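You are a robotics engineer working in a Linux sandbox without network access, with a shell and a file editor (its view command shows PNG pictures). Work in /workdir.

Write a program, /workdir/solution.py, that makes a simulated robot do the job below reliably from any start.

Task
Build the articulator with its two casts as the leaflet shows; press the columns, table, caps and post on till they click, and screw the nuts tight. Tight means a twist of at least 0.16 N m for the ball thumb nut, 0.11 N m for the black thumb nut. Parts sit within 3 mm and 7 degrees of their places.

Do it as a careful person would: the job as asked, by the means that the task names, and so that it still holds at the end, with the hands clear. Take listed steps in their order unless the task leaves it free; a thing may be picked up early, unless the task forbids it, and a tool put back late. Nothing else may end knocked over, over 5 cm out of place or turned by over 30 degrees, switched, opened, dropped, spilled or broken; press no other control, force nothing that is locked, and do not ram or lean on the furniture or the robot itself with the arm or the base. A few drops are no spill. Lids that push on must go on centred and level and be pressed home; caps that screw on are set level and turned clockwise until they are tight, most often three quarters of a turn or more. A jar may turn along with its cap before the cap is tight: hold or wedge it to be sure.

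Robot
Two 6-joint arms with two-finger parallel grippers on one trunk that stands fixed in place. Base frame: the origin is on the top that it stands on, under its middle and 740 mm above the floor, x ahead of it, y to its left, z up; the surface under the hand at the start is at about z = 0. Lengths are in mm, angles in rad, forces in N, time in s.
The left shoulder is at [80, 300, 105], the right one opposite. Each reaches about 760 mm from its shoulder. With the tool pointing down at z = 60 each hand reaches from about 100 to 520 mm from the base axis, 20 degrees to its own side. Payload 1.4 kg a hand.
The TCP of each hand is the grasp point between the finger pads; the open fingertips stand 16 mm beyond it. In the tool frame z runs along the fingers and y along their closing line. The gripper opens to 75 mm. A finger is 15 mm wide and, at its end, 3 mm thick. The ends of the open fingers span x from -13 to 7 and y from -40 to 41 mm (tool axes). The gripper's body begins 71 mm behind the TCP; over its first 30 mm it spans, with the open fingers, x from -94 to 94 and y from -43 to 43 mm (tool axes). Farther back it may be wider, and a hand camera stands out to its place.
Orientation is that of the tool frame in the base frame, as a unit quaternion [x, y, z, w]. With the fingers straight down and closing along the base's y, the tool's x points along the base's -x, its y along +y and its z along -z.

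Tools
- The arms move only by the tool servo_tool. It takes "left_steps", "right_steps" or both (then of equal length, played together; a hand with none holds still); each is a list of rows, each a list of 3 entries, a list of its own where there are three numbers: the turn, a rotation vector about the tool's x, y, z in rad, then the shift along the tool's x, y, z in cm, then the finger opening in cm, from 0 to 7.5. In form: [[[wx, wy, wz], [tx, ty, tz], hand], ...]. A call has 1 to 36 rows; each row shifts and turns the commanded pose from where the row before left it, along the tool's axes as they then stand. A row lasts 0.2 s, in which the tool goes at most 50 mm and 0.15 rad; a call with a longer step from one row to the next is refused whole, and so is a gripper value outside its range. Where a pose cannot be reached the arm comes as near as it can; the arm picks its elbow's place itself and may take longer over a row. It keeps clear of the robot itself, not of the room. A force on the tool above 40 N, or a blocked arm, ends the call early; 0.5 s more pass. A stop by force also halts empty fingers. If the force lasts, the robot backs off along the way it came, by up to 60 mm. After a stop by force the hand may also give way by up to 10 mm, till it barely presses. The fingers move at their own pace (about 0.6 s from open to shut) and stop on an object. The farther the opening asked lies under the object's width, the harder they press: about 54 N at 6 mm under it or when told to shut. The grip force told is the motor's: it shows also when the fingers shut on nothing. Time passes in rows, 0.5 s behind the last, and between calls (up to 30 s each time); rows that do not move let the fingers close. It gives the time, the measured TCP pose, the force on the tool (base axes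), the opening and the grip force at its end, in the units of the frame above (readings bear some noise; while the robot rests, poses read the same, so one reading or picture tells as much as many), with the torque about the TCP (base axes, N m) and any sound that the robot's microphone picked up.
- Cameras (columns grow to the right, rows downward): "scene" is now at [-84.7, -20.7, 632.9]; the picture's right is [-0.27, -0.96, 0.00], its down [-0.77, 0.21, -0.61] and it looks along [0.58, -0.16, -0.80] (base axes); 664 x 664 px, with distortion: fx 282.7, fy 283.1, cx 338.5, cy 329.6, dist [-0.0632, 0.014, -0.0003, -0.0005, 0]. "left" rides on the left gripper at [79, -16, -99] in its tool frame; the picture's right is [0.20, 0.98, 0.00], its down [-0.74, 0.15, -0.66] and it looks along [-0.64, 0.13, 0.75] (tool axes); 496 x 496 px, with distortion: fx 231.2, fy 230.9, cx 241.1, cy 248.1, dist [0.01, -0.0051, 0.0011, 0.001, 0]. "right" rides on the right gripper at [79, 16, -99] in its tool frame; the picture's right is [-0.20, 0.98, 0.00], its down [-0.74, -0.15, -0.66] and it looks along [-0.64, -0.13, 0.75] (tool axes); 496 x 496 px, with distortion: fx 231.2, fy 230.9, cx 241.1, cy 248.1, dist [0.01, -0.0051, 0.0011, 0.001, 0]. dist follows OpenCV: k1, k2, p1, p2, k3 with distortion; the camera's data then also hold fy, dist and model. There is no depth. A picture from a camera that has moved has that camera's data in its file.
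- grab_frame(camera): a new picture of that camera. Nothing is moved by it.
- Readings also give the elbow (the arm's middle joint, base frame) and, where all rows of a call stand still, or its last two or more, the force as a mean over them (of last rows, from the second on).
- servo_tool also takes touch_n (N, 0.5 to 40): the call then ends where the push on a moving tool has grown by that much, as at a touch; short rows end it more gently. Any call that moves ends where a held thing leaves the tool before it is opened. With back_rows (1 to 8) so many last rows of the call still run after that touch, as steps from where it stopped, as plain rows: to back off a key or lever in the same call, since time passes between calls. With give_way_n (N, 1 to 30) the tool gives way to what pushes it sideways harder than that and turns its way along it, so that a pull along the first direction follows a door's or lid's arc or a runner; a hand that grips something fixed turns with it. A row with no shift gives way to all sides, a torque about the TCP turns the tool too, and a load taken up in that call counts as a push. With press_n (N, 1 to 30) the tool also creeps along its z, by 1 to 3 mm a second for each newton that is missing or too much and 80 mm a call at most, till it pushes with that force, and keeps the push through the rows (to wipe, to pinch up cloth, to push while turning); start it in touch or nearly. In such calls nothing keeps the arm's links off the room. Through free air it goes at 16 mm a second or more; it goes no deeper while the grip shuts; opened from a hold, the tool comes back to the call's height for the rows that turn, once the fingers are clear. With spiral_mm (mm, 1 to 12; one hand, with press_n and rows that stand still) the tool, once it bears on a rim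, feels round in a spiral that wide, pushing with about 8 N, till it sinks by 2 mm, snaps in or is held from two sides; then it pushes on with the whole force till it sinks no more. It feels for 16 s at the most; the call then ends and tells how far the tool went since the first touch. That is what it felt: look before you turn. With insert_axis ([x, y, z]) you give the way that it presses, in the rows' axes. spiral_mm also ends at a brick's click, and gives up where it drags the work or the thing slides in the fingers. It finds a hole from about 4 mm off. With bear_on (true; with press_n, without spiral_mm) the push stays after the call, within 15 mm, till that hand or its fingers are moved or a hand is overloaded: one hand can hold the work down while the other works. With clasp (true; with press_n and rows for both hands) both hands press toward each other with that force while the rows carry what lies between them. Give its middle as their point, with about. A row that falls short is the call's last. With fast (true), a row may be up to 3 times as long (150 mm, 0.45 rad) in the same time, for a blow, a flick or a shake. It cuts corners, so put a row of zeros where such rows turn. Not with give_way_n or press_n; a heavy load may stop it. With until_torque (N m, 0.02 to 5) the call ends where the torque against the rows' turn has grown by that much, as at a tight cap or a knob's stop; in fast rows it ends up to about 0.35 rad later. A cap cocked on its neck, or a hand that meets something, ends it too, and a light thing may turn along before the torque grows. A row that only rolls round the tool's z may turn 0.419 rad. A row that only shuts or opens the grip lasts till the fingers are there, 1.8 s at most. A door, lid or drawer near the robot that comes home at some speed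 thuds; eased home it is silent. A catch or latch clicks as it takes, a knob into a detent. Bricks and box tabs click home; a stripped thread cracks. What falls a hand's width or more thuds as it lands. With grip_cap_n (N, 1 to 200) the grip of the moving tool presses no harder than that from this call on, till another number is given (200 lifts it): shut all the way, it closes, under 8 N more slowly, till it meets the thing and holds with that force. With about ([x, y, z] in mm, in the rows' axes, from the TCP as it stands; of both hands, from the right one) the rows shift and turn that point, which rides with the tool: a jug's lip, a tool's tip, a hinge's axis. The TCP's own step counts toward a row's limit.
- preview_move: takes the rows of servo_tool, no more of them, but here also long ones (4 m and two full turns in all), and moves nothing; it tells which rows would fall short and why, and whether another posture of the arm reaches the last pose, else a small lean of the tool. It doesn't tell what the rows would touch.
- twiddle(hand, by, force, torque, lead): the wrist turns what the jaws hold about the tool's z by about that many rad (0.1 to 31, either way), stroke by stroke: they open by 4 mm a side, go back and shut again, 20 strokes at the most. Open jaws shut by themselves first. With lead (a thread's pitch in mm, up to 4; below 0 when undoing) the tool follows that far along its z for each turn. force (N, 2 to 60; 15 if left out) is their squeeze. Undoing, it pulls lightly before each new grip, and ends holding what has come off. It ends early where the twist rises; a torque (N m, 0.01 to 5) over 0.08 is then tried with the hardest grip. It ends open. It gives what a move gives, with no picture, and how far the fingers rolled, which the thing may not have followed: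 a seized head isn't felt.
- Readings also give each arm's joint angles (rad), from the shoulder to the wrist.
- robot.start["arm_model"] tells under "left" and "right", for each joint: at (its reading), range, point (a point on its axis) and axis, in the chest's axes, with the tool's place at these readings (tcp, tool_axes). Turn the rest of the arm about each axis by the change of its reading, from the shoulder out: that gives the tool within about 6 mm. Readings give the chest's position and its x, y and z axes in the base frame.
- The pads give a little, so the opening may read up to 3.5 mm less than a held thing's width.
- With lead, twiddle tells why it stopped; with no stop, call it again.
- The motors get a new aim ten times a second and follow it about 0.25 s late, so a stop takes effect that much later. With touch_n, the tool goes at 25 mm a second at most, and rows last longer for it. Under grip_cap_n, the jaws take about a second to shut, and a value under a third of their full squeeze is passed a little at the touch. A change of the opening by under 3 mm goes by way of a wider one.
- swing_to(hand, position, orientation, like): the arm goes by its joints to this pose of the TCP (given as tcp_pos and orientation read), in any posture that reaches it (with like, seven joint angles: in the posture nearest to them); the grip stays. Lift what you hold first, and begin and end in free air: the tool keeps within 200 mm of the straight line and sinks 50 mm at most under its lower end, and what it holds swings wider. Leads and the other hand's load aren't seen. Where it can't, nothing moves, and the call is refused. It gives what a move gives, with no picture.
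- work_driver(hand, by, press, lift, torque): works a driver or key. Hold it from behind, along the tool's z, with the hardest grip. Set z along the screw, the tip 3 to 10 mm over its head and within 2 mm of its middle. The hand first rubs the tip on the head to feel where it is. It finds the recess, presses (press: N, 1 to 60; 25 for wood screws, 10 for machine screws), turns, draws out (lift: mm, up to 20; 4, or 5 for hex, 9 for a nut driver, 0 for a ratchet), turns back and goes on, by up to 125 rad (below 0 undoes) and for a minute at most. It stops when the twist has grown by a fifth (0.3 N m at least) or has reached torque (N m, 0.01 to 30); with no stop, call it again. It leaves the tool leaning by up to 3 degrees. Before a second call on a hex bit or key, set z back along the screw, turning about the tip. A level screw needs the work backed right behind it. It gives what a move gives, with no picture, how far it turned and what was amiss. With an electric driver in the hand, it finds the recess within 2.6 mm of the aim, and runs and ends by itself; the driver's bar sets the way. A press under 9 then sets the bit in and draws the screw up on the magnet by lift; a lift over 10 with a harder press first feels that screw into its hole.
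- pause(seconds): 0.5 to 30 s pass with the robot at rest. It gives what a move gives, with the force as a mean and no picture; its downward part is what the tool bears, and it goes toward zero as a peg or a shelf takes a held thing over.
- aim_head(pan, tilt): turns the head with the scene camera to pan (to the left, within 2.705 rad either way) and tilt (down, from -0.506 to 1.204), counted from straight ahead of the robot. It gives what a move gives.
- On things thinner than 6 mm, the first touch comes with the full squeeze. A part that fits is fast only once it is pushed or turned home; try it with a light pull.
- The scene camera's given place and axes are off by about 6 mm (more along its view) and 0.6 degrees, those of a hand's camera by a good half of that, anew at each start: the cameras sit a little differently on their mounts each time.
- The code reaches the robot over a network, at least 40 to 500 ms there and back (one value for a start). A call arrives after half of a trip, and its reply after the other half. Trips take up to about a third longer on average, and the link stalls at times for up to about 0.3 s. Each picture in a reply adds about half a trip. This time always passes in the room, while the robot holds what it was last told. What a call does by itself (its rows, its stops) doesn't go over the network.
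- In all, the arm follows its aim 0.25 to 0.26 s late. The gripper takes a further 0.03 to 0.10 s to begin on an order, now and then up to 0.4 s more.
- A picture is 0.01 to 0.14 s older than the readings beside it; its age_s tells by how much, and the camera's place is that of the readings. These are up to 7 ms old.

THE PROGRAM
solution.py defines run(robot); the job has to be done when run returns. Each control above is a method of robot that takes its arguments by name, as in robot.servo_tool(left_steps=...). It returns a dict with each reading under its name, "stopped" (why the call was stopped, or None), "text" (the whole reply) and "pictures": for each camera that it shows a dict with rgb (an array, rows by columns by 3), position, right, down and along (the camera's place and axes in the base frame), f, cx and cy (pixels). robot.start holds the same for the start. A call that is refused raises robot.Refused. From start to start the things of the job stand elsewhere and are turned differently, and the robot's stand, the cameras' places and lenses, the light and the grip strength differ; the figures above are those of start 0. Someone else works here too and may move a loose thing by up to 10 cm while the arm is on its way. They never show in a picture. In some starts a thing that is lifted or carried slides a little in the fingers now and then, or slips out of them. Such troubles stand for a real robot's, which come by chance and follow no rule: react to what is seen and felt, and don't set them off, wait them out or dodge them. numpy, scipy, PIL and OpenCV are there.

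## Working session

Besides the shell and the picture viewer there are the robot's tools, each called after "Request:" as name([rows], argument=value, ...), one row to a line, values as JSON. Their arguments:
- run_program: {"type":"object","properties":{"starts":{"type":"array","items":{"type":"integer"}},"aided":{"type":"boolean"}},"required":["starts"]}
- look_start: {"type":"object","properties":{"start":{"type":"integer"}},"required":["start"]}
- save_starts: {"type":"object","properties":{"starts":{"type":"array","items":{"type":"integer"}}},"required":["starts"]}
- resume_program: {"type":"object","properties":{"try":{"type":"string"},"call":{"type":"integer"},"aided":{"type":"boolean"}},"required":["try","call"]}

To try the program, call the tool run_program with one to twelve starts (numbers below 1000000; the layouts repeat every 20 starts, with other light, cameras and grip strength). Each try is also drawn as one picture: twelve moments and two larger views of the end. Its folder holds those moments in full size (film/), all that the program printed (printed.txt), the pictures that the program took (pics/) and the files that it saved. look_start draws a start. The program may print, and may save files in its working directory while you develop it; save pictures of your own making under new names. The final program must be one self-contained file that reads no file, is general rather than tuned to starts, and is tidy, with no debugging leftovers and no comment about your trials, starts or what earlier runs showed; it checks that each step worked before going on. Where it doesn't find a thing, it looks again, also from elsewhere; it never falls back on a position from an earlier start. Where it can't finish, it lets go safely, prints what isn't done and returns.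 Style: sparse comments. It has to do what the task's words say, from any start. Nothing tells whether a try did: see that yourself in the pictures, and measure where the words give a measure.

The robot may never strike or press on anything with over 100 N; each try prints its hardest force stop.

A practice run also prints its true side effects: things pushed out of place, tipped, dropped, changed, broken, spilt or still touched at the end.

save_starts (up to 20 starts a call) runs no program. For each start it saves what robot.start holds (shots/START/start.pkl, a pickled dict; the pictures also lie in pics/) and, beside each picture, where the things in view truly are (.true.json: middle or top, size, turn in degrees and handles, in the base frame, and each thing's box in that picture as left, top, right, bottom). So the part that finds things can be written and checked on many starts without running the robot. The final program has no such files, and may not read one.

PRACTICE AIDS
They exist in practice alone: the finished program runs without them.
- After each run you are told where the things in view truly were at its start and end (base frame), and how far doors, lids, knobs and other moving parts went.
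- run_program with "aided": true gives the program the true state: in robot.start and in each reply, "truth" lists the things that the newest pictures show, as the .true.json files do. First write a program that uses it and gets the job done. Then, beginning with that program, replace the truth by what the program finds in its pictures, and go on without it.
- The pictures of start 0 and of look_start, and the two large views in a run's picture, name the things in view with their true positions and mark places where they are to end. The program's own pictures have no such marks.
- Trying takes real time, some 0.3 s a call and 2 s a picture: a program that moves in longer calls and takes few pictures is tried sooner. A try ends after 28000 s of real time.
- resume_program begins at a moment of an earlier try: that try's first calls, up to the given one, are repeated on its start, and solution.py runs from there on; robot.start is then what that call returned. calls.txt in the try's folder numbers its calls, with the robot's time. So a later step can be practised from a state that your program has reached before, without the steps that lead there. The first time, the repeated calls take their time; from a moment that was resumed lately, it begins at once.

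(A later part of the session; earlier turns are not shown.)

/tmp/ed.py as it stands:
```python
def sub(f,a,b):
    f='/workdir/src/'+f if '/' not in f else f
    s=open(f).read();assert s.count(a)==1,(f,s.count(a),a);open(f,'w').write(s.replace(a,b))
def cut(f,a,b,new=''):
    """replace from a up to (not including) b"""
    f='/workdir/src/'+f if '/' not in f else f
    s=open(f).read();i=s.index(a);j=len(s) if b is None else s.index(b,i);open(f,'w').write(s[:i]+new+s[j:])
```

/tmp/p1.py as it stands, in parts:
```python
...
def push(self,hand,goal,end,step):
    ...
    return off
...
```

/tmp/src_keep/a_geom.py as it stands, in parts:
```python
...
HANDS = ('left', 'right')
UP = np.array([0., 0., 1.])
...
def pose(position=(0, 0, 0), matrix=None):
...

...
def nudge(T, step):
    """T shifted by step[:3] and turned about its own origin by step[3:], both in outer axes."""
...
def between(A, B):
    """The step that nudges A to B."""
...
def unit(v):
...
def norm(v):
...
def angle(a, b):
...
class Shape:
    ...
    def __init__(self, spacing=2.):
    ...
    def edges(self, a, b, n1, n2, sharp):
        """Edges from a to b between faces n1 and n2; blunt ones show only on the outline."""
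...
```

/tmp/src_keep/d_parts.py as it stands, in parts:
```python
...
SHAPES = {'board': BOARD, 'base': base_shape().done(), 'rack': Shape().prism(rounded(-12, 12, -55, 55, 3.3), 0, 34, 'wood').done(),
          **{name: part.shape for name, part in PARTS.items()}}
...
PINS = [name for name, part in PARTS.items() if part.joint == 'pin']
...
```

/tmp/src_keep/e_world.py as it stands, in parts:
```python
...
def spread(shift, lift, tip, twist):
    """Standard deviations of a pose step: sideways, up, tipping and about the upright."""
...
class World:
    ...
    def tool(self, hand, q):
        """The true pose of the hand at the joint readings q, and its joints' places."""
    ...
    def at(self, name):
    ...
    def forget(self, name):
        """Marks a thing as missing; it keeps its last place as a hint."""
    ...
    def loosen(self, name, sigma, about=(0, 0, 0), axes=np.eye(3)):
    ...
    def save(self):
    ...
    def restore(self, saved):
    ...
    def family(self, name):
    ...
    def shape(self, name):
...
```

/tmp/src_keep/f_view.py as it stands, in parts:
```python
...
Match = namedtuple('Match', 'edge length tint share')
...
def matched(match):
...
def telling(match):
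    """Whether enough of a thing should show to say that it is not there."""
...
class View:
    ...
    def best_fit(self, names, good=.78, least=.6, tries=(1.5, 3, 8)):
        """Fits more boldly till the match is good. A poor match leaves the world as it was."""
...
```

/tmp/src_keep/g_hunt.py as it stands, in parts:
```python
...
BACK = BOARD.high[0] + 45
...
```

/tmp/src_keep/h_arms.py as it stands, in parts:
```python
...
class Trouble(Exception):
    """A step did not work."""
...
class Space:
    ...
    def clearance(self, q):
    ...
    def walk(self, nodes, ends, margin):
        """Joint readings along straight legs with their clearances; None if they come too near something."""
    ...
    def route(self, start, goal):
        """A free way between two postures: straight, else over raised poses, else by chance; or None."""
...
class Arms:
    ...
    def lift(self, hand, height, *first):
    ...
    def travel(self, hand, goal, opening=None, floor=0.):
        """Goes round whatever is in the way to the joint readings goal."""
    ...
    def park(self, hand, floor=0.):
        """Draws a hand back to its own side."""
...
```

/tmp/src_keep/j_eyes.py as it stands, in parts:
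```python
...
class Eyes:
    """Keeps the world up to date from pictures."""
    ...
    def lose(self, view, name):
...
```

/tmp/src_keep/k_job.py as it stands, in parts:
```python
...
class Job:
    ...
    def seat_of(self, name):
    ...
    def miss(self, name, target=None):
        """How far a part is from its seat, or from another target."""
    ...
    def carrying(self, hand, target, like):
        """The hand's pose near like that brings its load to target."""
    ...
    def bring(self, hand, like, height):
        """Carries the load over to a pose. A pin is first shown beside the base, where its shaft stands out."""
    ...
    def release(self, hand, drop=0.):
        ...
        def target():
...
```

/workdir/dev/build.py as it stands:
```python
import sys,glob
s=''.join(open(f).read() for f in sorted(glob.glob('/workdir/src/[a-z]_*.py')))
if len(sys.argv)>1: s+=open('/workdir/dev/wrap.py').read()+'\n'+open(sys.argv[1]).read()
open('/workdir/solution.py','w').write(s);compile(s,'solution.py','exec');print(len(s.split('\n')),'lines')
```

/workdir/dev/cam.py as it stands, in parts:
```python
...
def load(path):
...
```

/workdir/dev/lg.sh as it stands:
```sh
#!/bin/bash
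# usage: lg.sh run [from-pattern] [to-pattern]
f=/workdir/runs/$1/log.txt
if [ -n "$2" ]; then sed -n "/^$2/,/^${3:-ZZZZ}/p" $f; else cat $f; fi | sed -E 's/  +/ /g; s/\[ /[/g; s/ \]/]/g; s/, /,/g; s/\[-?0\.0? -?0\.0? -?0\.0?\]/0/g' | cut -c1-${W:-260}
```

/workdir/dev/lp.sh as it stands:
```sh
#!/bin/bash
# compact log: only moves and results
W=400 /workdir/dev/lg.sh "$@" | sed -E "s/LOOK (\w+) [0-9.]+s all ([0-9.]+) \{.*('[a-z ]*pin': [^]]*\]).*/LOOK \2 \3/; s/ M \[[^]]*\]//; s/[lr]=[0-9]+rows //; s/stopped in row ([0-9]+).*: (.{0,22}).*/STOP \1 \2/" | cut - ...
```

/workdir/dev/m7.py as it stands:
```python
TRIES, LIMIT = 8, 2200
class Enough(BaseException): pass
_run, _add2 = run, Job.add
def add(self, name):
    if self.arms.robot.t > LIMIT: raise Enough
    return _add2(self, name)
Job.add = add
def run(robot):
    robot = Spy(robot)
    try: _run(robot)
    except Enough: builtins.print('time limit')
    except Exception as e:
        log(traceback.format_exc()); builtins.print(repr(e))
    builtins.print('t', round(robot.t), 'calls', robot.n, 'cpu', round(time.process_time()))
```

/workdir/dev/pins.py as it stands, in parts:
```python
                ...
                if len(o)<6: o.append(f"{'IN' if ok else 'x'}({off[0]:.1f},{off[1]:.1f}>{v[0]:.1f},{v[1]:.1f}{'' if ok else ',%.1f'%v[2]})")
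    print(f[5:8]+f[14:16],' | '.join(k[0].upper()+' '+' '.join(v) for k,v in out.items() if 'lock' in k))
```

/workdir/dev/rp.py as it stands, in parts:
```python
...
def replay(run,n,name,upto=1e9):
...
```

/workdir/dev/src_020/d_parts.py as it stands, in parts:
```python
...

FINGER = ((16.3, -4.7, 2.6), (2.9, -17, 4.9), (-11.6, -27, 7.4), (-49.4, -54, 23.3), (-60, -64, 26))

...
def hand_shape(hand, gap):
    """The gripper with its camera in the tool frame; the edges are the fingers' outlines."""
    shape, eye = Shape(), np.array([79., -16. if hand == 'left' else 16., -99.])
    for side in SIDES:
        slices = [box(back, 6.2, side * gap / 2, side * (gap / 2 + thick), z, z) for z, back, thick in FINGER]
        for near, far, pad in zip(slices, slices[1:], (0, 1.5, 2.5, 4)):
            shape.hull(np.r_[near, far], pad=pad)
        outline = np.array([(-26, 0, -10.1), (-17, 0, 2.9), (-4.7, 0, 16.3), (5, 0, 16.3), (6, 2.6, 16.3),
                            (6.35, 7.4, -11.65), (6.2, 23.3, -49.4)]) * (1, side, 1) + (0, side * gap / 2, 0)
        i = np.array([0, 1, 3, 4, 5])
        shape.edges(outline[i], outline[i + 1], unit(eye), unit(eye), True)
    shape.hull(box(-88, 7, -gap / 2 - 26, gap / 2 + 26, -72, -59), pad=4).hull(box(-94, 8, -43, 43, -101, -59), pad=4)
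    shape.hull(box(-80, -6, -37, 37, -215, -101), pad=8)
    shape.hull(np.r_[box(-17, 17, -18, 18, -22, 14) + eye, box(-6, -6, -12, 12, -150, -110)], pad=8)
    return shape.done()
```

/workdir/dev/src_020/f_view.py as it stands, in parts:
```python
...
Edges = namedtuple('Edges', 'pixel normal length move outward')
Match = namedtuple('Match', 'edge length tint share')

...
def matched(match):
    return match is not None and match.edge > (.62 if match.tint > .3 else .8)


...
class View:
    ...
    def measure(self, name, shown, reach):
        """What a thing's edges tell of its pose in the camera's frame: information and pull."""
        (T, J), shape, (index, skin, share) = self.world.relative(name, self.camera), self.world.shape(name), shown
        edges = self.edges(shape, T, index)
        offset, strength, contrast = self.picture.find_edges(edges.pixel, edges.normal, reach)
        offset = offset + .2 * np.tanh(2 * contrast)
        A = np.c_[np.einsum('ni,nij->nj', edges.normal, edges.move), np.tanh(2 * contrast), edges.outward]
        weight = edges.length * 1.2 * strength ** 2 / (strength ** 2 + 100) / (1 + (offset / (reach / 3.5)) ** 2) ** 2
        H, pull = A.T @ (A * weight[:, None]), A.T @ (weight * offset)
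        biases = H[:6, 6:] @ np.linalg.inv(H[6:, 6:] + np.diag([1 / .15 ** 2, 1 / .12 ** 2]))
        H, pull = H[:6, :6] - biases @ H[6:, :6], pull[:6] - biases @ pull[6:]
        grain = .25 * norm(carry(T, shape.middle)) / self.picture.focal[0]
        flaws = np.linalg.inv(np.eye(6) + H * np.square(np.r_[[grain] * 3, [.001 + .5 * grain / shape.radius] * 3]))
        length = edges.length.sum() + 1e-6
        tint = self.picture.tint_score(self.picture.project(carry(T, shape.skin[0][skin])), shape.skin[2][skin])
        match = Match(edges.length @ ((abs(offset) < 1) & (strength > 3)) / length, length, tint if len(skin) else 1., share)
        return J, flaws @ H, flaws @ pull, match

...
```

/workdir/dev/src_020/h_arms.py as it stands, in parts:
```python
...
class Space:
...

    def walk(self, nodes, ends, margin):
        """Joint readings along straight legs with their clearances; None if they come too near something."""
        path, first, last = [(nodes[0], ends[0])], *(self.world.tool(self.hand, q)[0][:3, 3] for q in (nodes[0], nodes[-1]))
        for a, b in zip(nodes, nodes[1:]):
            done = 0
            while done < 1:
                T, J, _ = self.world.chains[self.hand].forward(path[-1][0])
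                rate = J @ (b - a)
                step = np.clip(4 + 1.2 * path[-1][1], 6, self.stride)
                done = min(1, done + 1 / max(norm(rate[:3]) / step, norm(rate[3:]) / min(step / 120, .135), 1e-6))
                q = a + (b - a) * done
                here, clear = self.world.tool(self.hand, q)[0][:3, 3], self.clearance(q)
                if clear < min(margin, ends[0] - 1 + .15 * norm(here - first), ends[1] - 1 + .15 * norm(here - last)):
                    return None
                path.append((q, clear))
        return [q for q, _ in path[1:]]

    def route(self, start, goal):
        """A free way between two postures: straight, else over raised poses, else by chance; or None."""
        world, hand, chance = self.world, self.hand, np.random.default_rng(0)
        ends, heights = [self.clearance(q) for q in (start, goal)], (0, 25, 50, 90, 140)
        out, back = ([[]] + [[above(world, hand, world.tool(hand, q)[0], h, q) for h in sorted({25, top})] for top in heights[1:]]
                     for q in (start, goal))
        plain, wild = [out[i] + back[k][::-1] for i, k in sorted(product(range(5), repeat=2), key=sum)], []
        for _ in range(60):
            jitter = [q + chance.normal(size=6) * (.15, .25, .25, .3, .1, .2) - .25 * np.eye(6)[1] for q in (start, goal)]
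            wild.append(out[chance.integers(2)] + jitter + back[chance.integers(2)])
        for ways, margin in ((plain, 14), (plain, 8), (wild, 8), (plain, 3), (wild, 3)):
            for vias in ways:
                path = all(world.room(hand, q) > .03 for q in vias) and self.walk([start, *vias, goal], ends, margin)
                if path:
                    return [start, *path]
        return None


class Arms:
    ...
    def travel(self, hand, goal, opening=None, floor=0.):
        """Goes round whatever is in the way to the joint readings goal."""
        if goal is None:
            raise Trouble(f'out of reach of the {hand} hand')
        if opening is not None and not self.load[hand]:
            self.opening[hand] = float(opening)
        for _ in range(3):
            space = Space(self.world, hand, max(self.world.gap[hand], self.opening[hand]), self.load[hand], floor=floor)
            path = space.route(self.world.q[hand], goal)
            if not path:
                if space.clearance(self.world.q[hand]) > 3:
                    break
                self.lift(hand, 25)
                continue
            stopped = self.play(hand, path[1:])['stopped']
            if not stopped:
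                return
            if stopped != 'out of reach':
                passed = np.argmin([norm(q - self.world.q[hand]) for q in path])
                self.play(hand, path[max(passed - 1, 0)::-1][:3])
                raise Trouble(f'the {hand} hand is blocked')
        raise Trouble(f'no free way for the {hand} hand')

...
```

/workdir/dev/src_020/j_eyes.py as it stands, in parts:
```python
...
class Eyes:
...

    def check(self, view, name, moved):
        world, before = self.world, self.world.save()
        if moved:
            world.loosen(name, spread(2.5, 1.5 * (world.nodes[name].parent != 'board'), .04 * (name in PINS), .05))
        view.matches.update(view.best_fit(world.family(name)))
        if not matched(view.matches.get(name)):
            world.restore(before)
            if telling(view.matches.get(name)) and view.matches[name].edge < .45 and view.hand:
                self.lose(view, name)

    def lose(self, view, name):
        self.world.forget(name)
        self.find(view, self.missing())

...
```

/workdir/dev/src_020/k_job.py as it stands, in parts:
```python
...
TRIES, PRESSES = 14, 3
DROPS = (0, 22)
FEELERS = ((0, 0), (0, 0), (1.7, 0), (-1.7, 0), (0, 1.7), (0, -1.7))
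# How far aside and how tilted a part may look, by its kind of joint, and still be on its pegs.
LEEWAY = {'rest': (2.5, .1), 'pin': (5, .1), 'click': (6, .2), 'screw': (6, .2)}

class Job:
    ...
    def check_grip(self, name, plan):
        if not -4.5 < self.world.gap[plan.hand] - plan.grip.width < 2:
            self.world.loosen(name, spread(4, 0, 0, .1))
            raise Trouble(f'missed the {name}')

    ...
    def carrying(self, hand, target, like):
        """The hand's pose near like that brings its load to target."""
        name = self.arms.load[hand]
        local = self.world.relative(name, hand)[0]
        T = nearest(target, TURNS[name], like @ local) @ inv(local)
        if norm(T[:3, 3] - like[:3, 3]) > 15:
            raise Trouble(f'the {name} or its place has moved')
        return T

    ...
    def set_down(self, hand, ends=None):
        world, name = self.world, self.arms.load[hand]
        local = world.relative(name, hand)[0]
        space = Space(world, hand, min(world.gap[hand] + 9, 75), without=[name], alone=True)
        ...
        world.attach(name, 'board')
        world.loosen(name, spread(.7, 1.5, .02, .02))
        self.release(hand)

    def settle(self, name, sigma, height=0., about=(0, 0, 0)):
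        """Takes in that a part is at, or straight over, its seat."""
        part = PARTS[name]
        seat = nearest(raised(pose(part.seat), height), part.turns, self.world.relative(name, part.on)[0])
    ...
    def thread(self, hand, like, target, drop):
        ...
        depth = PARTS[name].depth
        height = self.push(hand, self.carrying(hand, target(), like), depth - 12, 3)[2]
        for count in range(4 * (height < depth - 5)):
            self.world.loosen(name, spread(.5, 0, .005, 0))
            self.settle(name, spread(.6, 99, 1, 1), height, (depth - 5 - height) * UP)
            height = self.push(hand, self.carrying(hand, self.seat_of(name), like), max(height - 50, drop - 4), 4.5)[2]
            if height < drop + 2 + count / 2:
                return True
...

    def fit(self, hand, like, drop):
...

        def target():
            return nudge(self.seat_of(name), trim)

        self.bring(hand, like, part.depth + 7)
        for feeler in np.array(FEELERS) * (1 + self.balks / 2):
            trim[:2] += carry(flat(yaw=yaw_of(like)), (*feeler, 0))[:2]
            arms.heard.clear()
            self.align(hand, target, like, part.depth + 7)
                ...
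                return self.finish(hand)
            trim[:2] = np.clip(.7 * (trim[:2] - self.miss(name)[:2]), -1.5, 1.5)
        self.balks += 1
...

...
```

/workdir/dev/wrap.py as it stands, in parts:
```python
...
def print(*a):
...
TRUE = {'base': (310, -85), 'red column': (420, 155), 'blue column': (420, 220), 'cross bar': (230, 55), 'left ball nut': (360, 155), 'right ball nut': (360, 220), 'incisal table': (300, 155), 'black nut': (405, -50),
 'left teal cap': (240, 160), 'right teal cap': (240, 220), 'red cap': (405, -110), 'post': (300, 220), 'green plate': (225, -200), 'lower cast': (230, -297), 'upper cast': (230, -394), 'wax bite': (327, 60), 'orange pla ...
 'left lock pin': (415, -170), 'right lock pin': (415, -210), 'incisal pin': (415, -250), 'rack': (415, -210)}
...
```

View /workdir/pics/a.png

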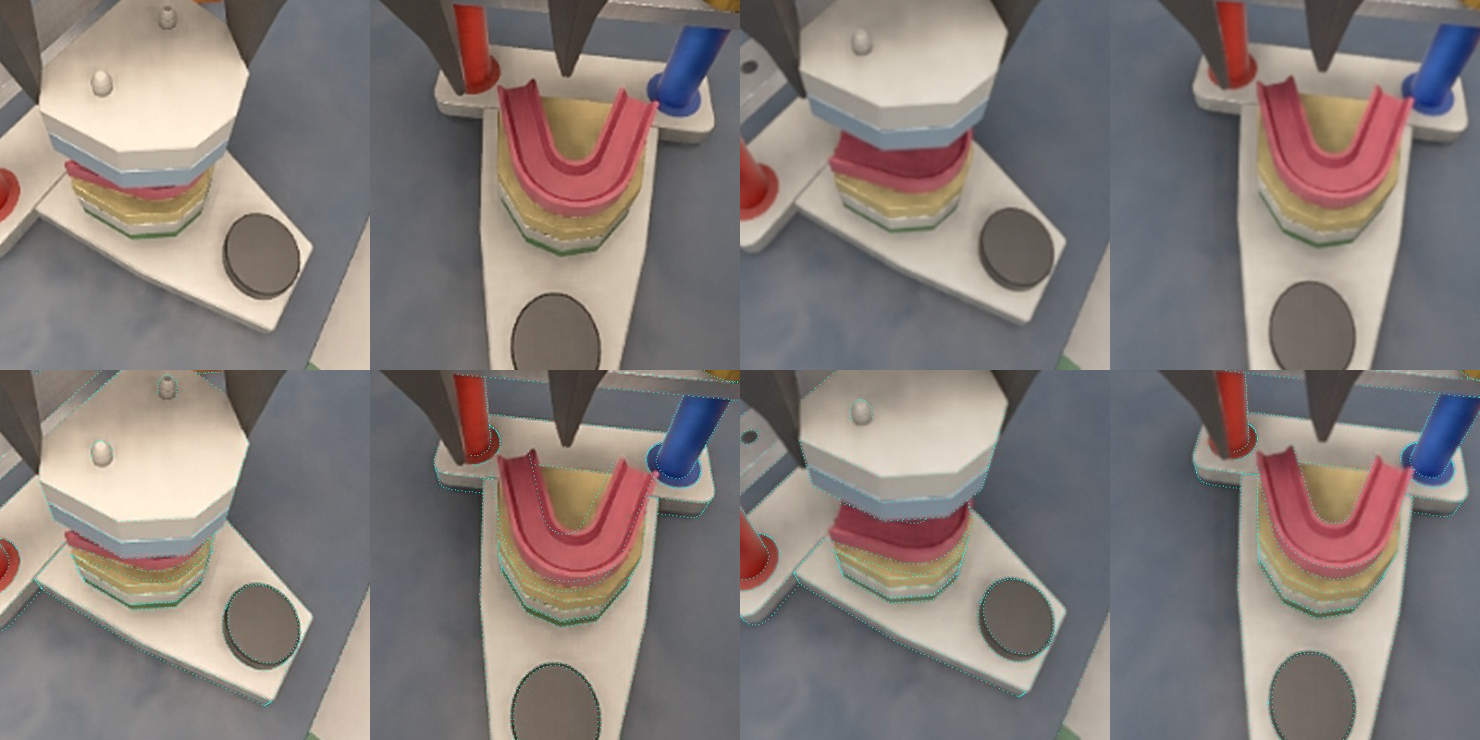

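```bash
cd /workdir; cat > /tmp/q4.py <<'E'
exec(open('/workdir/dev/rp.py').read())
_c=Eyes.check
def check(self,view,name,moved):
    a=view.matches.get(name);p=self.world.nodes[name].local.copy();_c(self,view,name,moved)
    if moved: print('check',name,np.round(a,2),np.round(view.matches.get(name),2),between(p,self.world.nodes[name].local).round(2))
Eyes.check=check
replay('020_start64',259,'upper cast');replay('020_start68',258,'upper cast')
E
python3 /tmp/q4.py; cat dev/wrap.py | head -80
```

```text
check wax bite [  0.71 185.14   0.04   0.47] [  0.65 180.68   0.63   0.45] [-1.62  3.64 -0.32  0.    0.   -0.04]
  ! the wax bite has lost its place
check wax bite [  0.61 179.39   0.87   0.47] [  0.71 226.18   0.91   0.59] [-1.11  3.74 -0.58  0.   -0.   -0.02]
  ! the wax bite has lost its place


# ================================================================ DEV ONLY
import pickle, os, time, sys, traceback, builtins, glob
from PIL import Image, ImageDraw
np.set_printoptions(precision=2, suppress=True, linewidth=200)
LOG = open('log.txt', 'w', buffering=1)
def log(*a): builtins.print(*a, file=LOG)
SAID = []
def print(*a):
    log(*a)
    if not str(a[0]).startswith(' ') and (len(SAID) < 6 or str(a[0])[0].isupper()): SAID.append(a); builtins.print(str(a[0])[:60])
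def short(k):
    out = {}
    for a, v in k.items():
        if a.endswith('_steps'):
            out[a[0]] = f"{len(v)}rows {np.round(10 * np.sum([r[1] for r in v], 0), 1)} {np.round(np.sum([r[0] for r in v], 0), 2)} g{10 * v[-1][2]:.0f}"
        else: out[a] = np.round(v, 2).tolist() if isinstance(v, (list, float)) else v
    return ' '.join(f'{a}={v}' for a, v in out.items())
class Spy:
    def __init__(s, robot):
        s.r, s.start, s.Refused, s.n, s.f = robot, robot.start, robot.Refused, 0, open('calls.pkl', 'wb')
        pickle.dump(robot.start, s.f); s.t = 0
    def __getattr__(s, name):
        def call(**k):
            s.n += 1
            try: r = getattr(s.r, name)(**k)
            except s.Refused as e:
                log(s.n, name, short(k), 'REFUSED', e); pickle.dump((name, k, None), s.f); raise
            pickle.dump((name, k, dict(r)), s.f); s.f.flush()
            if name != 'grab_frame':
                s.t = r['time']
                h = k.get('hand') or ('left' if 'left_steps' in k else 'right')
                extra = [l[:60] for l in r['text'].split('\n') if l.strip() and not l.startswith(('left_', 'right_', 'chest', 'head', 'time')) and 'joints allow' not in l]
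                log(s.n, f"t{r['time']:.0f}", '' if name == 'servo_tool' else name, short(k), '->', r[h + '_tcp_pos'], 'F', r[h + '_force'], 'M', r[h + '_moment'], 'gap', r[h + '_finger_gap'], r[h + '_gripper_force'], *extra)
            return r
        return call
def overlay(view, S=2, gamma=.75, text=''):
    w = view.world; im = cv2.resize((255 * (view.picture.rgb / 255.) ** gamma).astype(np.uint8), None, fx=S, fy=S, interpolation=cv2.INTER_CUBIC)
    for n, (i, _, _) in (view.visible(w.things()) if w.things() else {}).items():
        e = view.edges(w.shape(n), w.relative(n, view.camera)[0], i)
        for p in (e.pixel + .5) * S - .5: cv2.circle(im, (int(round(p[0])), int(round(p[1]))), 0, (0, 255, 255), -1)
    im = Image.fromarray(im); im = im.rotate(180) if view.hand else im
    ImageDraw.Draw(im).text((5, im.height - 14), text, fill=(255, 255, 0))
    return im
_look = Eyes.look
def look(self, camera, *a, **k):
    t = time.process_time(); v = _look(self, camera, *a, **k); n = self.robot.n
    focus = [x for x in [*(a[0] if a else ()), self.arms.load.get(camera)] if x]
    log(n, 'LOOK', camera, f'{time.process_time() - t:.1f}s all {weighted(v.matches.values()):.2f}', {x: np.round(m, 2).tolist() for x, m in v.matches.items() if x in focus or not matched(m)})
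    os.makedirs('ov', exist_ok=True); overlay(v, text=f'{n} {camera} {focus}').save(f'ov/{n:04d}.jpg', quality=88)
    return v
Eyes.look = look
TRUE = {'base': (310, -85), 'red column': (420, 155), 'blue column': (420, 220), 'cross bar': (230, 55), 'left ball nut': (360, 155), 'right ball nut': (360, 220), 'incisal table': (300, 155), 'black nut': (405, -50),
 'left teal cap': (240, 160), 'right teal cap': (240, 220), 'red cap': (405, -110), 'post': (300, 220), 'green plate': (225, -200), 'lower cast': (230, -297), 'upper cast': (230, -394), 'wax bite': (327, 60), 'orange plate': (320, -240), 'upper frame': (430, -360),
 'left lock pin': (415, -170), 'right lock pin': (415, -210), 'incisal pin': (415, -250), 'rack': (415, -210)}
def prior(w):
    w.put('board', None, flat(305, -85, 8), spread(.3, .05, .0003, .001))
    for n, (x, y) in TRUE.items():
        w.put(n, None, flat(x, y, 8), spread(.5, .05, .04 if 'pin' in n else .001, .005)); w.attach(n, 'board')
def snapshot(job):
    shapes = {n: x.shape for n, x in job.world.nodes.items()}
    for x in job.world.nodes.values(): x.shape = None
    def plain(o): return {k: v for k, v in vars(o).items() if k not in ('robot', 'world', 'arms', 'eyes')}
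    w = dict(vars(job.world)); w['nodes'] = {n: vars(x) for n, x in w['nodes'].items()}; w['chains'] = {n: vars(x) for n, x in w['chains'].items()}
    os.makedirs('snap', exist_ok=True)
    pickle.dump((w, plain(job.arms), plain(job.eyes), plain(job), job.arms.robot.n), open(f'snap/{job.arms.robot.n:04d}.pkl', 'wb'))
    for n, x in job.world.nodes.items(): x.shape = shapes[n]
    log('SNAP', job.arms.robot.n)
def revive(robot, path):
    w, arms, eyes, rest, robot.n = pickle.load(open(path, 'rb'))
    def make(cls, d):
        o = cls.__new__(cls); vars(o).update(d); return o
    w['nodes'] = {n: make(Node, dict(d, shape=SHAPES.get(n))) for n, d in w['nodes'].items()}; w['chains'] = {n: make(Chain, d) for n, d in w['chains'].items()}; w['located'] = {}
    world = make(World, w); A = Arms(robot, world); vars(A).update(arms); E = Eyes(robot, world, A); vars(E).update(eyes)
    return make(Job, dict(rest, world=world, arms=A, eyes=E))
START = int(os.getcwd().rsplit('start', 1)[1]) if 'start' in os.getcwd() else -1
_add = Job.add
def add(self, name):
    log('ADD', name); snapshot(self)
```

```bash
cd /workdir; sed -e "s/if 'lock' in k/if 'inci' in k/" dev/pins.py > /tmp/pins2.py; python3 /tmp/pins2.py 019 020; cat dev/ed.py; grep -n "floor" src/*.py | grep -v g_hunt
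```

```text
01948 I p32 IN(-1.4,0.8>0.9,1.3)
01949 I p32 IN(-0.2,-0.9>0.8,1.4)
01950 I p32 IN(-0.3,0.0>0.4,0.7)
01951 I p32 IN(-0.3,0.2>0.8,0.9)
01952 I p32 IN(0.3,-0.5>0.7,0.5)
01953 I p32 IN(-0.1,0.1>0.4,1.6)
01954 I p32 IN(0.3,-0.5>0.6,0.5)
01955 I p32 IN(-1.9,1.8>0.5,-0.1)
01956 I p32 IN(-0.7,-0.1>0.7,1.1)
01957 I p32 IN(0.0,0.7>1.0,2.1)
01958 I p32 IN(0.6,-0.2>0.7,1.9)
01959 I p32 IN(-0.1,0.3>1.0,0.8)
02060 I p32 IN(-0.0,-0.8>1.2,1.7)
02061 I p32 IN(-0.9,-0.5>0.9,0.2)
02062 I p32 IN(0.9,-0.9>0.6,0.4)
02063 I p32 IN(-0.1,-0.1>0.7,0.8)
02064 I p32 p32 IN(-0.5,-0.0>0.6,0.6)
02065 I p32 IN(1.2,1.2>0.4,0.8)
02066 I p32 IN(0.7,-0.2>0.5,0.7)
02067 I p32 IN(-0.7,-1.5>0.8,1.1)
02068 I p32 IN(1.2,-0.5>1.2,0.8)
02069 I p32 IN(0.0,0.4>0.8,1.3)
02070 I p32 IN(-1.3,-0.0>0.1,1.1)
02071 I p32 IN(1.8,-0.0>1.0,1.4)
def sub(f,a,b):
    f='/workdir/src/'+f+'.py'*(not f.endswith('.py')) if '/' not in f else f
    s=open(f).read();assert s.count(a)==1,(f,s.count(a),a);open(f,'w').write(s.replace(a,b))
def cut(f,a,b,new=''):
    """replace from a up to (not including) b"""
    f='/workdir/src/'+f+'.py'*(not f.endswith('.py')) if '/' not in f else f
    s=open(f).read();i=s.index(a);j=len(s) if b is None else s.index(b,i);open(f,'w').write(s[:i]+new+s[j:])
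src/a_geom.py:143:    return np.unique(np.floor(points / cell), axis=0, return_index=True)[1]
src/h_arms.py:43:    def __init__(self, world, hand, gap, load=None, without=(), alone=False, floor=0.):
src/h_arms.py:44:        self.world, self.hand, self.floor, self.stride = world, hand, floor, 24 if load else 40
src/h_arms.py:67:            least = min(least, (local[:, 2] - ground).min() - self.floor, BACK - (local[:, 0] * np.sign(self.board[0, 0])).max())
src/h_arms.py:178:    def travel(self, hand, goal, opening=None, floor=0.):
src/h_arms.py:185:            space = Space(self.world, hand, max(self.world.gap[hand], self.opening[hand]), self.load[hand], floor=floor)
src/h_arms.py:201:    def park(self, hand, floor=0.):
src/h_arms.py:205:            self.travel(hand, goal, floor=floor)
src/j_eyes.py:19:    def floor(self):
src/j_eyes.py:118:        floor, hand = self.floor(), HANDS[int(spot[1] < 0)]
src/j_eyes.py:120:        arms.park(HANDS[hand == 'left'], floor)
src/j_eyes.py:121:        for shift, height in product((0, 30, 60, 100), max(floor + 36, 130) + np.arange(0, 161, 40)):
src/j_eyes.py:125:                arms.travel(hand, goal, 75, floor)
src/j_eyes.py:131:            self.arms.park(hand, self.floor())
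```

```bash
cd /workdir; cat > /tmp/e1.py <<'E'
exec(open('/workdir/dev/ed.py').read())
# routes
sub('h_arms',"""    def __init__(self, world, hand, gap, load=None, without=(), alone=False, floor=0.):
        self.world, self.hand, self.floor, self.stride = world, hand, floor, 24 if load else 40""","""    def __init__(self, world, hand, gap, load=None, without=(), alone=False):
        self.world, self.hand, self.stride = world, hand, 24 if load else 40""")
sub('h_arms',"(local[:, 2] - ground).min() - self.floor, BACK","(local[:, 2] - ground).min(), BACK")
cut('h_arms',"    def walk(self","        for a, b in zip(nodes",'''    def walk(self, nodes, ends, margin, floor):
        """Joint readings along straight legs; None if they come too near something or too low. The two ends are excused."""
        path, places = [(nodes[0], ends[0])], [self.world.tool(self.hand, q)[0][:3, 3] for q in (nodes[0], nodes[-1])]
''')
sub('h_arms',"""                if clear < min(margin, ends[0] - 1 + .15 * norm(here - first), ends[1] - 1 + .15 * norm(here - last)):
                    return None
""","""                needs = [min(end + .7 * norm(here - at), max(end, 0) + .15 * norm(here - at)) - 1 for end, at in zip(ends, places)]
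                if clear < min(margin, *needs) or here[2] < min(floor, *(at[2] - 3 + .7 * norm((here - at)[:2]) for at in places)):
                    return None
""")
sub('h_arms','''    def route(self, start, goal):
        """A free way between two postures: straight, else over raised poses, else by chance; or None."""
        world, hand, chance = self.world, self.hand, np.random.default_rng(0)
''','''    def route(self, start, goal, unseen=0.):
        """A free way between two postures, also over unseen things so high: straight, else over raised poses, else by chance."""
        world, hand, chance = self.world, self.hand, np.random.default_rng(0)
        floor = unseen and unseen + 22 + self.corners[:, 2].max()
''')
sub('h_arms',"self.walk([start, *vias, goal], ends, margin)","self.walk([start, *vias, goal], ends, margin, floor)")
sub('h_arms',"def travel(self, hand, goal, opening=None, floor=0.):","def travel(self, hand, goal, opening=None, unseen=0.):")
sub('h_arms',"self.load[hand], floor=floor)\n            path = space.route(self.world.q[hand], goal)","self.load[hand])\n            path = space.route(self.world.q[hand], goal, unseen)")
sub('h_arms',"def park(self, hand, floor=0.):","def park(self, hand, unseen=0.):")
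sub('h_arms',"self.travel(hand, goal, floor=floor)","self.travel(hand, goal, unseen=unseen)")
sub('h_arms',"""                if space.clearance(self.world.q[hand]) > 3:
                    break
                self.lift(hand, 25)""","""                if space.clearance(self.world.q[hand]) > 3 and not unseen:
                    break
                self.lift(hand, 25)""")
sub('j_eyes',"    def floor(self):","    def unseen(self):")
sub('j_eyes',"floor, hand = self.floor(), HANDS","unseen, hand = self.unseen(), HANDS")
sub('j_eyes',"arms.park(HANDS[hand == 'left'], floor)","arms.park(HANDS[hand == 'left'], unseen)")
sub('j_eyes',"max(floor + 36, 130)","max(unseen + 36, 130)")
sub('j_eyes',"arms.travel(hand, goal, 75, floor)","arms.travel(hand, goal, 75, unseen)")
sub('j_eyes',"self.arms.park(hand, self.floor())","self.arms.park(hand, self.unseen())")
# finger backs
sub('d_parts',"FINGER = ((16.3, -4.7, 2.6), (2.9, -17, 4.9), (-11.6, -27, 7.4), (-49.4, -54, 23.3), (-60, -64, 26))",
 "FINGER = ((16.3, -4.7, 2.6), (2.9, -17, 4.9), (-11.6, -27, 7.4), (-28, -39, 14.3), (-43, -60, 20.6), (-60, -66, 27))")
sub('d_parts',"(0, 1.5, 2.5, 4)","(0, 1.5, 2.5, 2.5, 4)")
# black parts
sub('f_view',"Match = namedtuple('Match', 'edge length tint share')","Match = namedtuple('Match', 'edge length tint share dark')")
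sub('f_view',"match.edge > (.62 if match.tint > .3 else .8)","match.edge > (.8 if match.tint < .3 else .47 if match.dark else .62)")
sub('f_view',"        match = Match(edges.length @ ((abs(offset) < 1) & (strength > 3)) / length, length, tint if len(skin) else 1., share)\n        return J, flaws @ H, flaws @ pull, match",
"        hits = edges.length @ ((abs(offset) < 1) & (strength > 3))\n        return J, flaws @ H, flaws @ pull, Match(hits / length, length, tint if len(skin) else 1., share, shape.colour == 'black')")
cut('j_eyes',"    def check(self, view","    def lose(",'''    def check(self, view, name, moved):
        """Fits a thing by itself. One that may have been moved has to match clearly better there."""
        world, before, least = self.world, self.world.save(), view.matches[name].edge + .12 if moved else 0
        if moved:
            world.loosen(name, spread(2.5, 1.5 * (world.nodes[name].parent != 'board'), .04 * (name in PINS), .05))
        view.matches.update(view.best_fit(world.family(name)))
        match = view.matches.get(name)
        if not matched(match) or match.edge < least:
            world.restore(before)
            if telling(match) and match.edge < .45 and view.hand:
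                self.lose(view, name)

''')
# job
sub('k_job',"""            self.world.loosen(name, spread(4, 0, 0, .1))
            raise Trouble(f'missed the {name}')""","""            self.world.forget(name)
            raise Trouble(f'missed the {name}')""")
sub('k_job',"""        if norm(T[:3, 3] - like[:3, 3]) > 15:""","""        if norm(T[:3, 3] - like[:3, 3]) > 15 or angle(T[:3, 2], like[:3, 2]) > .3:""")
sub('k_job',"""        world.loosen(name, spread(.7, 1.5, .02, .02))
        self.release(hand)

    def settle""","""        world.loosen(name, spread(.7, 1.5, .02, .02))
        self.release(hand)
        if angle(SHAPES[name].settle(target[2, :3]), target[2, :3]) > .1:
            world.forget(name)

    def settle""")
cut('k_job',"        height = self.push(hand, self.carrying(hand, target(), like), depth - 12, 3)[2]","            self.world.loosen(name, spread(.5, 0, .005, 0))","""        height = self.push(hand, self.carrying(hand, target(), like), depth - 7.5, 2.5)[2]
        for count in range(4 * (height < depth - 3.3)):
""")
sub('k_job',"if height < drop + 2 + count / 2:","if height < drop + 2 + 2 * count:")
sub('k_job',"""        def target():
            return nudge(self.seat_of(name), trim)

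        self.bring(hand, like, part.depth + 7)
""","""        def target():
            seat = self.seat_of(name)
            sight = unit(seat[:3, 3] + part.depth * UP - self.world.at(hand + ' camera')[:3, 3]) * (1, 1, 0)
            return pose(TIP_ERROR * (name in PINS) * sight) @ nudge(seat, trim)

        self.bring(hand, like, part.depth + 7)
""")
sub('k_job',"trim[:2] = np.clip(.7 * (trim[:2] - self.miss(name)[:2]), -1.5, 1.5)","trim[:2] = np.clip(-.7 * self.miss(name, target())[:2], -1.5, 1.5)")
sub('k_job',"DROPS = (0, 22)\n","DROPS = (0, 22)\n# The tip of a held pin looks this much farther from the camera than it is.\nTIP_ERROR = 1.6\n")
E
python3 /tmp/e1.py; grep -n "def nudge" -A6 src/a_geom.py; grep -n "def between" -A6 src/a_geom.py; grep -n "floor" dev/*.py | head -20; grep -n "def settle" -A14 src/a_geom.py
```

```text
59:def nudge(T, step):
60-    """T shifted by step[:3] and turned about its own origin by step[3:], both in outer axes."""
61-    return pose(T[:3, 3] + step[:3], rot(step[3:]) @ T[:3, :3])
62-
63-
64-def between(A, B):
65-    """The step that nudges A to B."""
64:def between(A, B):
65-    """The step that nudges A to B."""
66-    return np.concatenate([B[:3, 3] - A[:3, 3], rotvec(B[:3, :3] @ A[:3, :3].T)])
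67-
68-
69-def skew(v):
70-    return np.array([[0, -v[2], v[1]], [v[2], 0, -v[0]], [-v[1], v[0], 0]])
267:    def settle(self, up):
268-        """The footing to which the shape tips when it is let go with this direction upward."""
269-        arms = self.corners - self.centre
270-        for _ in range(60):
271-            foot = arms[(arms @ up).argmin()]
272-            up = unit(up + .04 * unit(foot - (foot @ up) * up))
273-        return self.footings[(self.footings @ up).argmax()]
274-
275-    def lying(self, matrix):
276-        """The pose with these axes in which the shape touches z = 0 with its middle over the origin."""
277-        return pose(-(matrix @ self.middle) * (1, 1, 0) - (self.corners @ matrix[2]).min() * UP, matrix)
278-
279-    def showing(self, eye):
280-        """Indices of the samples that lie on an edge as seen from eye."""
281-        view = unit(eye - self.point)
```

```bash
cd /workdir; python3 dev/build.py dev/m7.py; dev/lp.sh 020_start63 "ADD right lock" ZZZ | grep -v LOOK | sed -n 25,60p; time python3 dev/sim.py 0 | tail -5
```

```text
2357 lines
502 t1085 [6.4 1. 17.7] 0 g0 touch_n=14 -> [312.1,-120.3,195.2] F [3.2,0.3,3.4] gap 12.8 51.8 STOP 7 the force on the tool 
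 seen [1.64 6.53 38.92] [6.35 -2.05 -0.04]
504 t1088 [-2.3 -1.4 -10.3] [-0. 0.11 -0.] g0 -> [314.4,-121.3,204.7] F [3.7,2.6,4.2] gap 12.8 52.4
 off [1.78 3.51 -0.68] [1.56 -0.9 -0.01] in hand [13.4 -0.38 61.01]
506 t1091 [1.5 0.2 -1.3] [-0. 0.03 0.01] g0 -> [312.4,-121.6,206.3] F [-2.5,-1.2,-4.4] gap 12.8 51.7
 off [-1.29 2.76 0.58] [0.77 0.24 -0.] in hand [13.06 -0.45 61.22]
508 t1094 [5.7 -0.6 18.2] [0. 0.01 -0.] g0 touch_n=14 -> [310.8,-122.5,201.0] F [-5.2,-2.2,-2.7] gap 12.8 51.4 STOP 6 the force on the tool 
 seen [-1.8 0.59 43.44] [1.11 -0.28 -0.]
510 t1096 [-1.3 0.4 -4.8] 0 g0 -> [309.2,-122.4,205.7] F [3.2,2.3,3.2] gap 12.8 52.3
 off [-3.86 0.84 -0.57] [0.63 0.29 -0.] in hand [13.03 -0.48 61.51]
512 t1099 [-0.1 -1.7 -0.4] 0 g0 -> [310.4,-122.3,205.8] F [3.8,2.7,3.8] gap 12.8 51.5
 off [-3.05 1.19 -0.74] [0.62 0.37 -0.] in hand [12.94 -0.51 61.64]
514 t1102 [5.1 -1.5 17.9] [0.01 0.01 -0.] g0 touch_n=14 -> [311.2,-120.7,200.2] F [-4.0,-1.3,-4.7] gap 12.8 52.0 STOP 6 the force on the tool 
 seen [-1.76 2.93 42.25] [0.75 -0.19 -0.]
516 t1106 [-16.7 0.3 -45.4] [0.07 -0.13 -0.02] g0 -> [311.7,-120.2,247.9] F [-0.3,-0.4,-3.0] gap 12.8 52.7
the right lock pin does not go on
ADD right lock pin
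SNAP 516
517 t1107 [23.9 -42.6 23.8] [-0.03 0.08 0.01] g0 -> [349.2,-146.8,219.5] F [-5.6,-2.1,-5.1] gap 12.8 52.2
519 t1110 [-12. 42.9 1.3] [-0.03 0.02 0.] g0 -> [311.2,-122.6,222.3] F [0.2,0.3,2.3] gap 12.8 52.1
521 t1113 [8.5 -0.7 16.4] [-0.03 -0.22 0.02] g0 -> [312.0,-124.5,202.5] F [3.5,2.2,2.6] gap 12.8 52.2
 off [-0.66 -0.97 -0.36] [0.23 0.45 -0.] in hand [25.25 -1.12 55.63]
523 t1117 [9.3 -0.1 16.6] [0. 0.01 -0.01] g0 touch_n=14 -> [311.6,-119.5,190.2] F [-0.1,-1.3,13.7] gap 12.8 52.1
 seen [0.85 5.39 36.97] [1.72 -0.79 -0.01]
525 t1120 [-7.5 1. -16.6] 0 g0 -> [309.4,-124.1,202.4] F [2.3,0.1,3.1] gap 12.8 52.3
 off [-2.09 0.6 -0.29] [0.16 0.28 -0.] in hand [25.43 -1.13 55.8]
527 t1123 [9.4 -1.3 15.8] [0.01 -0. -0.] g0 touch_n=14 -> [312.8,-116.0,191.2] F [2.3,1.4,13.0] gap 12.8 52.0
 seen [1.18 10.11 40.19] [1.25 -0.97 -0.01]
529 t1126 [-4.3 -0.2 -16.] [-0. -0.03 0.01] g0 -> [307.0,-129.6,198.7] F [4.3,1.2,3.7] gap 12.8 52.0
 off [-5.23 -8.52 -1.36] [-5.25 1.96 -0.01] in hand [31.1 -1.59 49.1]
531 t1129 [-2.4 -0.9 1.6] [0. -0.1 -0.] g0 -> [306.8,-129.1,198.5] F [1.6,0.5,2.8] gap 12.8 52.0
 off [-5.88 -6.61 -0.16] [-3.54 1.55 -0.01] in hand [33.4 -1.46 46.66]
533 t1132 [-1.2 -1.9 2.] [0. -0.06 -0.] g0 -> [308.2,-125.8,197.5] F [2.0,1.6,4.2] gap 12.8 52.0
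 off [-4.33 -1.73 -0.49] [-1.36 1.22 -0.01] in hand [34.61 -1.34 45.26]
535 t1135 [11.9 -2.2 14.8] [0.01 -0.03 -0.01] g0 touch_n=14 -> [313.0,-116.9,187.8] F [-0.4,1.8,11.7] gap 12.8 52.2
 seen [-0.41 6.66 41.48] [0.31 -0.55 -0.]
TypeError("Match.__new__() missing 1 required positional argument: 'dark'")
t 9 calls 2 cpu 1
cpu 1 sim 9
real	0m1.126s
user	0m1.041s
sys	0m0.061s
```

```bash
cd /workdir; grep -n "Match(" dev/*.py | head; cat > /tmp/e2.py <<'E'
exec(open('/workdir/dev/ed.py').read())
cut('k_job',"        height = self.push(hand, self.carrying(hand, target(), like), depth - 7.5","            self.world.loosen(name, spread(.5, 0, .005, 0))","""        *aside, height = self.push(hand, self.carrying(hand, target(), like), depth - 7.5, 2.5)[:3]
        for count in range(4 * (height < depth - 3.3 and norm(aside) < 5)):
""")
E
python3 /tmp/e2.py; grep -n "def norm" -A3 src/a_geom.py; cat dev/sim.py
```

```text
dev/rect.py:30:        mm=[a for a,b in cv2.BFMatcher().knnMatch(d1,d0,k=2) if a.distance<.8*b.distance and np.hypot(*(np.array(k1[a.queryIdx].pt)-k0[a.trainIdx].pt))<150]
dev/sim.py:32:    v=V();v.matches={n:Match(1,100,1,1) for n in SHAPES};return v
90:def norm(v):
91-    return float(np.dot(v, v)) ** .5
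92-
93-
"""Offline smoke test: a kinematic robot without pictures (looks are skipped)."""
import sys,os;os.environ['OMP_NUM_THREADS']='1'
os.makedirs('/tmp/sim_start'+sys.argv[1],exist_ok=True);os.chdir('/tmp/sim_start'+sys.argv[1])
exec(compile(open('/workdir/solution.py').read(),'solution.py','exec'))
class Fake:
    class Refused(Exception): pass
    def __init__(s,st):
        s.start=st;s.r={k:v for k,v in st.items() if k!='pictures'};s.T={h:pose(st[h+'_tcp_pos'],Rotation.from_quat(st[h+'_orientation']).as_matrix()) for h in HANDS};s.t=0
        s.ch={h:Chain(st['arm_model'][h],np.array(st['chest position'])) for h in HANDS};s.q={h:np.array(st[h+'_joint angles'])[Chain.JOINTS] for h in HANDS}
    def servo_tool(s,**k):
        for h in HANDS:
            rows=k.get(h+'_steps',[]);assert len(rows)<=36
            for w,t,g in rows:
                assert norm(w)<=.15*(3 if k.get('fast') else 1);assert norm(t)<=5*(3 if k.get('fast') else 1)
                s.T[h]=s.T[h]@pose(np.array(t)*10,rot(w));s.q[h]=s.ch[h].solve(s.T[h],s.q[h]);s.t+=.2
                assert s.ch[h].room(s.q[h])>-.02,s.q[h]
                s.r[h+'_finger_gap']=g*10 if g else WIDTH[0]
            q=np.insert(s.q[h],2,0);s.r.update({h+'_tcp_pos':s.T[h][:3,3].round(1).tolist(),h+'_orientation':Rotation.from_matrix(s.T[h][:3,:3]).as_quat().tolist(),h+'_joint angles':q.tolist()})
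        s.t+=.7;j=JOB[0];n=(j.due()+['post'])[0]
        for h in HANDS: s.r[h+'_moment']=[0,0,.4 if n in TIGHT and j.world.known(n) and j.miss(n)[2]<.7 else .09]
        return dict(s.r,time=s.t,stopped='torque grew' if 'until_torque' in k and j.miss(n)[2]<.7 else None,text='',heard='snap' if 'touch_n' in k else '')
    def twiddle(s,**k): return dict(s.r,time=s.t,stopped=None,text='')
WIDTH=[0]
_reach=Job.reach
def reach(self,name,plan): WIDTH[0]=plan.grip.width-1;return _reach(self,name,plan)
Job.reach=reach
class V: pass
def nolook(self,camera,unsure=()):
    w=self.world;n=self.arms.load.get(camera)
    if n and norm(JOB[0].miss(n)[:2])<3 and JOB[0].miss(n)[2]<THREAD*(PARTS[n].joint=='screw'):
        h=JOB[0].miss(n)[2]-THREAD*(PARTS[n].joint=='screw');self.arms.line(camera,raised(w.at(camera),-h))
    v=V();v.matches={n:Match(1,100,1,1) for n in SHAPES};return v
JOB=[];_i=Job.__init__
def init(s,r): _i(s,r);JOB.append(s)
Job.__init__=init
Eyes.look=nolook
Eyes.find=lambda *a:None
Eyes.discover=lambda self:prior(self.world)
t0=time.time();F=Fake(pickle.load(open(f'/workdir/shots/{sys.argv[1]}/start.pkl','rb')));run(F);builtins.print('cpu',round(time.time()-t0),'sim',round(F.t))
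```

```bash
cd /workdir; sed -i 's/Match(1,100,1,1)/Match(1,100,1,1,False)/' dev/sim.py; python3 dev/build.py dev/m7.py; time python3 dev/sim.py 0 | tail -5; grep -n "knock\|blocked\|slipped\|SNAP" runs/020_start63/log.txt | tail -12; dev/lp.sh 020_start63 "535 " ZZZ | grep -v LOOK | sed -n 1,45p
```

```text
2357 lines
The articulator is built.
t 792 calls 308 cpu 20
cpu 19 sim 792
411:SNAP 296
432:SNAP 311
453:SNAP 326
474:SNAP 341
534:SNAP 386
555:SNAP 401
577:SNAP 417
598:SNAP 432
627:SNAP 453
659:SNAP 476
717:SNAP 516
772:SNAP 552
535 t1135 [11.9 -2.2 14.8] [0.01 -0.03 -0.01] g0 touch_n=14 -> [313.0,-116.9,187.8] F [-0.4,1.8,11.7] gap 12.8 52.2
 seen [-0.41 6.66 41.48] [0.31 -0.55 -0.]
537 t1138 [-13. -0.6 -9.] [-0. -0.06 0.01] g0 -> [311.5,-118.9,196.4] F [0.9,2.7,4.2] gap 12.8 52.1
 off [-2.47 3.12 1.43] [0.25 0.57 -0.] in hand [35.92 -1.52 41.75]
539 t1140 [1.3 -1.1 -0.9] [0.01 -0.01 -0.] g0 -> [310.5,-120.0,194.3] F [-0.6,2.5,4.2] gap 12.8 52.0
 off [-3.23 1.52 -0.57] [0.22 0.4 -0.] in hand [36.08 -1.59 41.64]
541 t1143 [0.4 -1.8 -1.2] [0.01 -0. -0.] g0 -> [310.6,-122.1,194.8] F [-0.8,0.2,3.7] gap 12.8 52.2
 off [-3.77 0.04 0.16] [0.3 0.96 -0.] in hand [36.09 -1.64 41.67]
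543 t1146 [13.7 -1.9 13.2] [0.01 0. -0.01] g0 touch_n=14 -> [312.0,-116.6,182.4] F [-1.6,1.6,12.4] gap 12.7 52.0
 seen [-5.9 -7.56 38.26] [-16.9 4.13 0.02]
545 t1150 [-13.4 -3.9 -8.5] [-0.01 -0.35 0.01] g0 -> [314.2,-122.4,189.7] F [-0.4,0.5,2.5] gap 12.6 51.7
 off [-5.07 0.38 -2.23] [0.19 1.29 -0.01] in hand [45.29 -2.16 28.31]
547 t1152 [-1.3 -2.2 -1.1] [0.02 -0. -0.01] g0 -> [316.4,-121.0,193.3] F [0.2,0.3,2.0] gap 12.6 52.5
 off [-1.93 3.09 1.73] [0.99 -0.01 -0.] in hand [44.92 -2.24 28.88]
549 t1155 [1.8 -1.2 -1.] [0.01 0.01 -0.] g0 -> [317.5,-120.9,195.2] F [-0.7,1.7,3.4] gap 12.6 52.1
 off [-0.62 3.82 4.22] [0.86 -0.45 -0.] in hand [44.84 -2.22 28.97]
551 t1158 [19.9 -1.3 6.9] [0.01 0.01 0.] g0 touch_n=14 -> [323.3,-121.1,186.3] F [-2.0,-0.1,11.1] gap 12.6 52.2
 seen [12.02 5.9 44.83] [2.28 -3.77 -0.08]
the right lock pin or its place has moved
ADD right lock pin
SNAP 552
553 t1165 [-223.2 65.5 317.1] [-0.93 0.75 -1.22] g0 -> [206.4,128.0,59.5] F [-1.5,-1.4,2.7] gap 12.6 51.6
555 t1167 [28.8 34. -4.5] [-0. -0.01 -0.] g0 -> [219.6,84.5,58.2] F [0.0,1.4,-1.9] gap 12.6 51.8
557 t1169 [-0.8 0. 6.1] [0. 0.06 -0.] g0 -> [216.9,86.0,54.6] F [0.2,-0.7,1.9] gap 12.6 51.6
 off [23.95 -8.21 -10.22] [-1.6 -2.4 -0.98] in hand [42.34 -2.07 37.24]
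559 t1171 [-2.3 0.6 -0.7] 0 g0 -> [215.1,86.3,54.3] F [0.3,2.0,1.7] gap 12.6 52.0
 off [21.54 -7.15 -10.68] [-1.46 -2.28 -0.84] in hand [41.6 -2.21 38.27]
561 t1174 [-1.7 0.5 -2.] 0 g0 -> [213.8,85.3,54.8] F [0.5,1.1,0.2] gap 12.6 51.9
 off [19.78 -7.86 -11.52] [-1.64 -2.63 -0.9] in hand [41.2 -2.3 38.86]
563 t1176 [-0.8 0. 7.9] [-0. -0.01 -0.] g0 touch_n=10 -> [212.9,86.2,49.7] F [0.1,2.5,1.6] gap 12.6 52.5
564 t1178 [17.7 -2.3 -10.1] [-0. 0.05 0.02] g22 -> [228.5,81.4,53.8] F [-1.5,-2.9,-2.7] gap 21.5 0.0
 FIND 1.1s {} still ['right lock pin']
566 t1188 [381. -75.9 -155.] [0.34 -0.02 2.04] g22 -> [377.7,-267.8,197.5] F [-0.2,0.0,-1.5] gap 21.5 0.0
567 t1191 [78.3 -112. -39.1] [0.2 -0.09 0.97] g22 -> [312.2,-395.2,219.3] F [2.6,-0.4,3.8] gap 21.5 0.1
568 t1194 [102.2 -317.4 64.2] [0.13 0.46 0.95] g75 -> [208.5,101.7,142.8] F [-3.7,3.4,-3.1] gap 74.7 0.1
 FIND 1.8s {'right lock pin': ([268,66],83,[0.89,123.98,0.94,0.9])} still ['base']
 FIND 0.5s {} still ['base']
570 t1205 [-61.4 211.4 -45.1] [-0.01 -0.3 -0.64] g75 -> [321.6,280.5,188.4] F [-2.3,-0.3,-1.8] gap 74.7 0.0
571 t1207 [-13.7 111.7 -25.8] [-0.12 -0.15 -0.3] g75 -> [308.6,391.0,214.6] F [0.2,-0.8,-1.1] gap 74.7 0.1
572 t1208 [92.1 31.9 -19.8] [-0.03 0.19 -0.24] g75 -> [235.5,-337.4,205.3] F [2.0,-0.5,3.2] gap 74.6 0.1
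 FIND 0.7s {} still ['base']
574 t1212 [-20.2 181.4 2.9] [-0.19 0.06 -0.51] g75 -> [234.3,-158.7,205.4] F [-2.4,-1.3,-3.5] gap 74.6 0.0
 FIND 2.0s {'red cap': ([480,-154],0,[0.86,44.04,0.64,0.9])} still ['base']
 FIND 0.6s {} still ['base']
576 t1218 [-66.5 -246.8 0.2] [0.24 -0.24 0.72] g75 -> [309.1,-393.8,214.8] F [0.0,-0.3,0.2] gap 74.6 0.0
real	0m19.915s
user	0m19.750s
sys	0m0.104s
```

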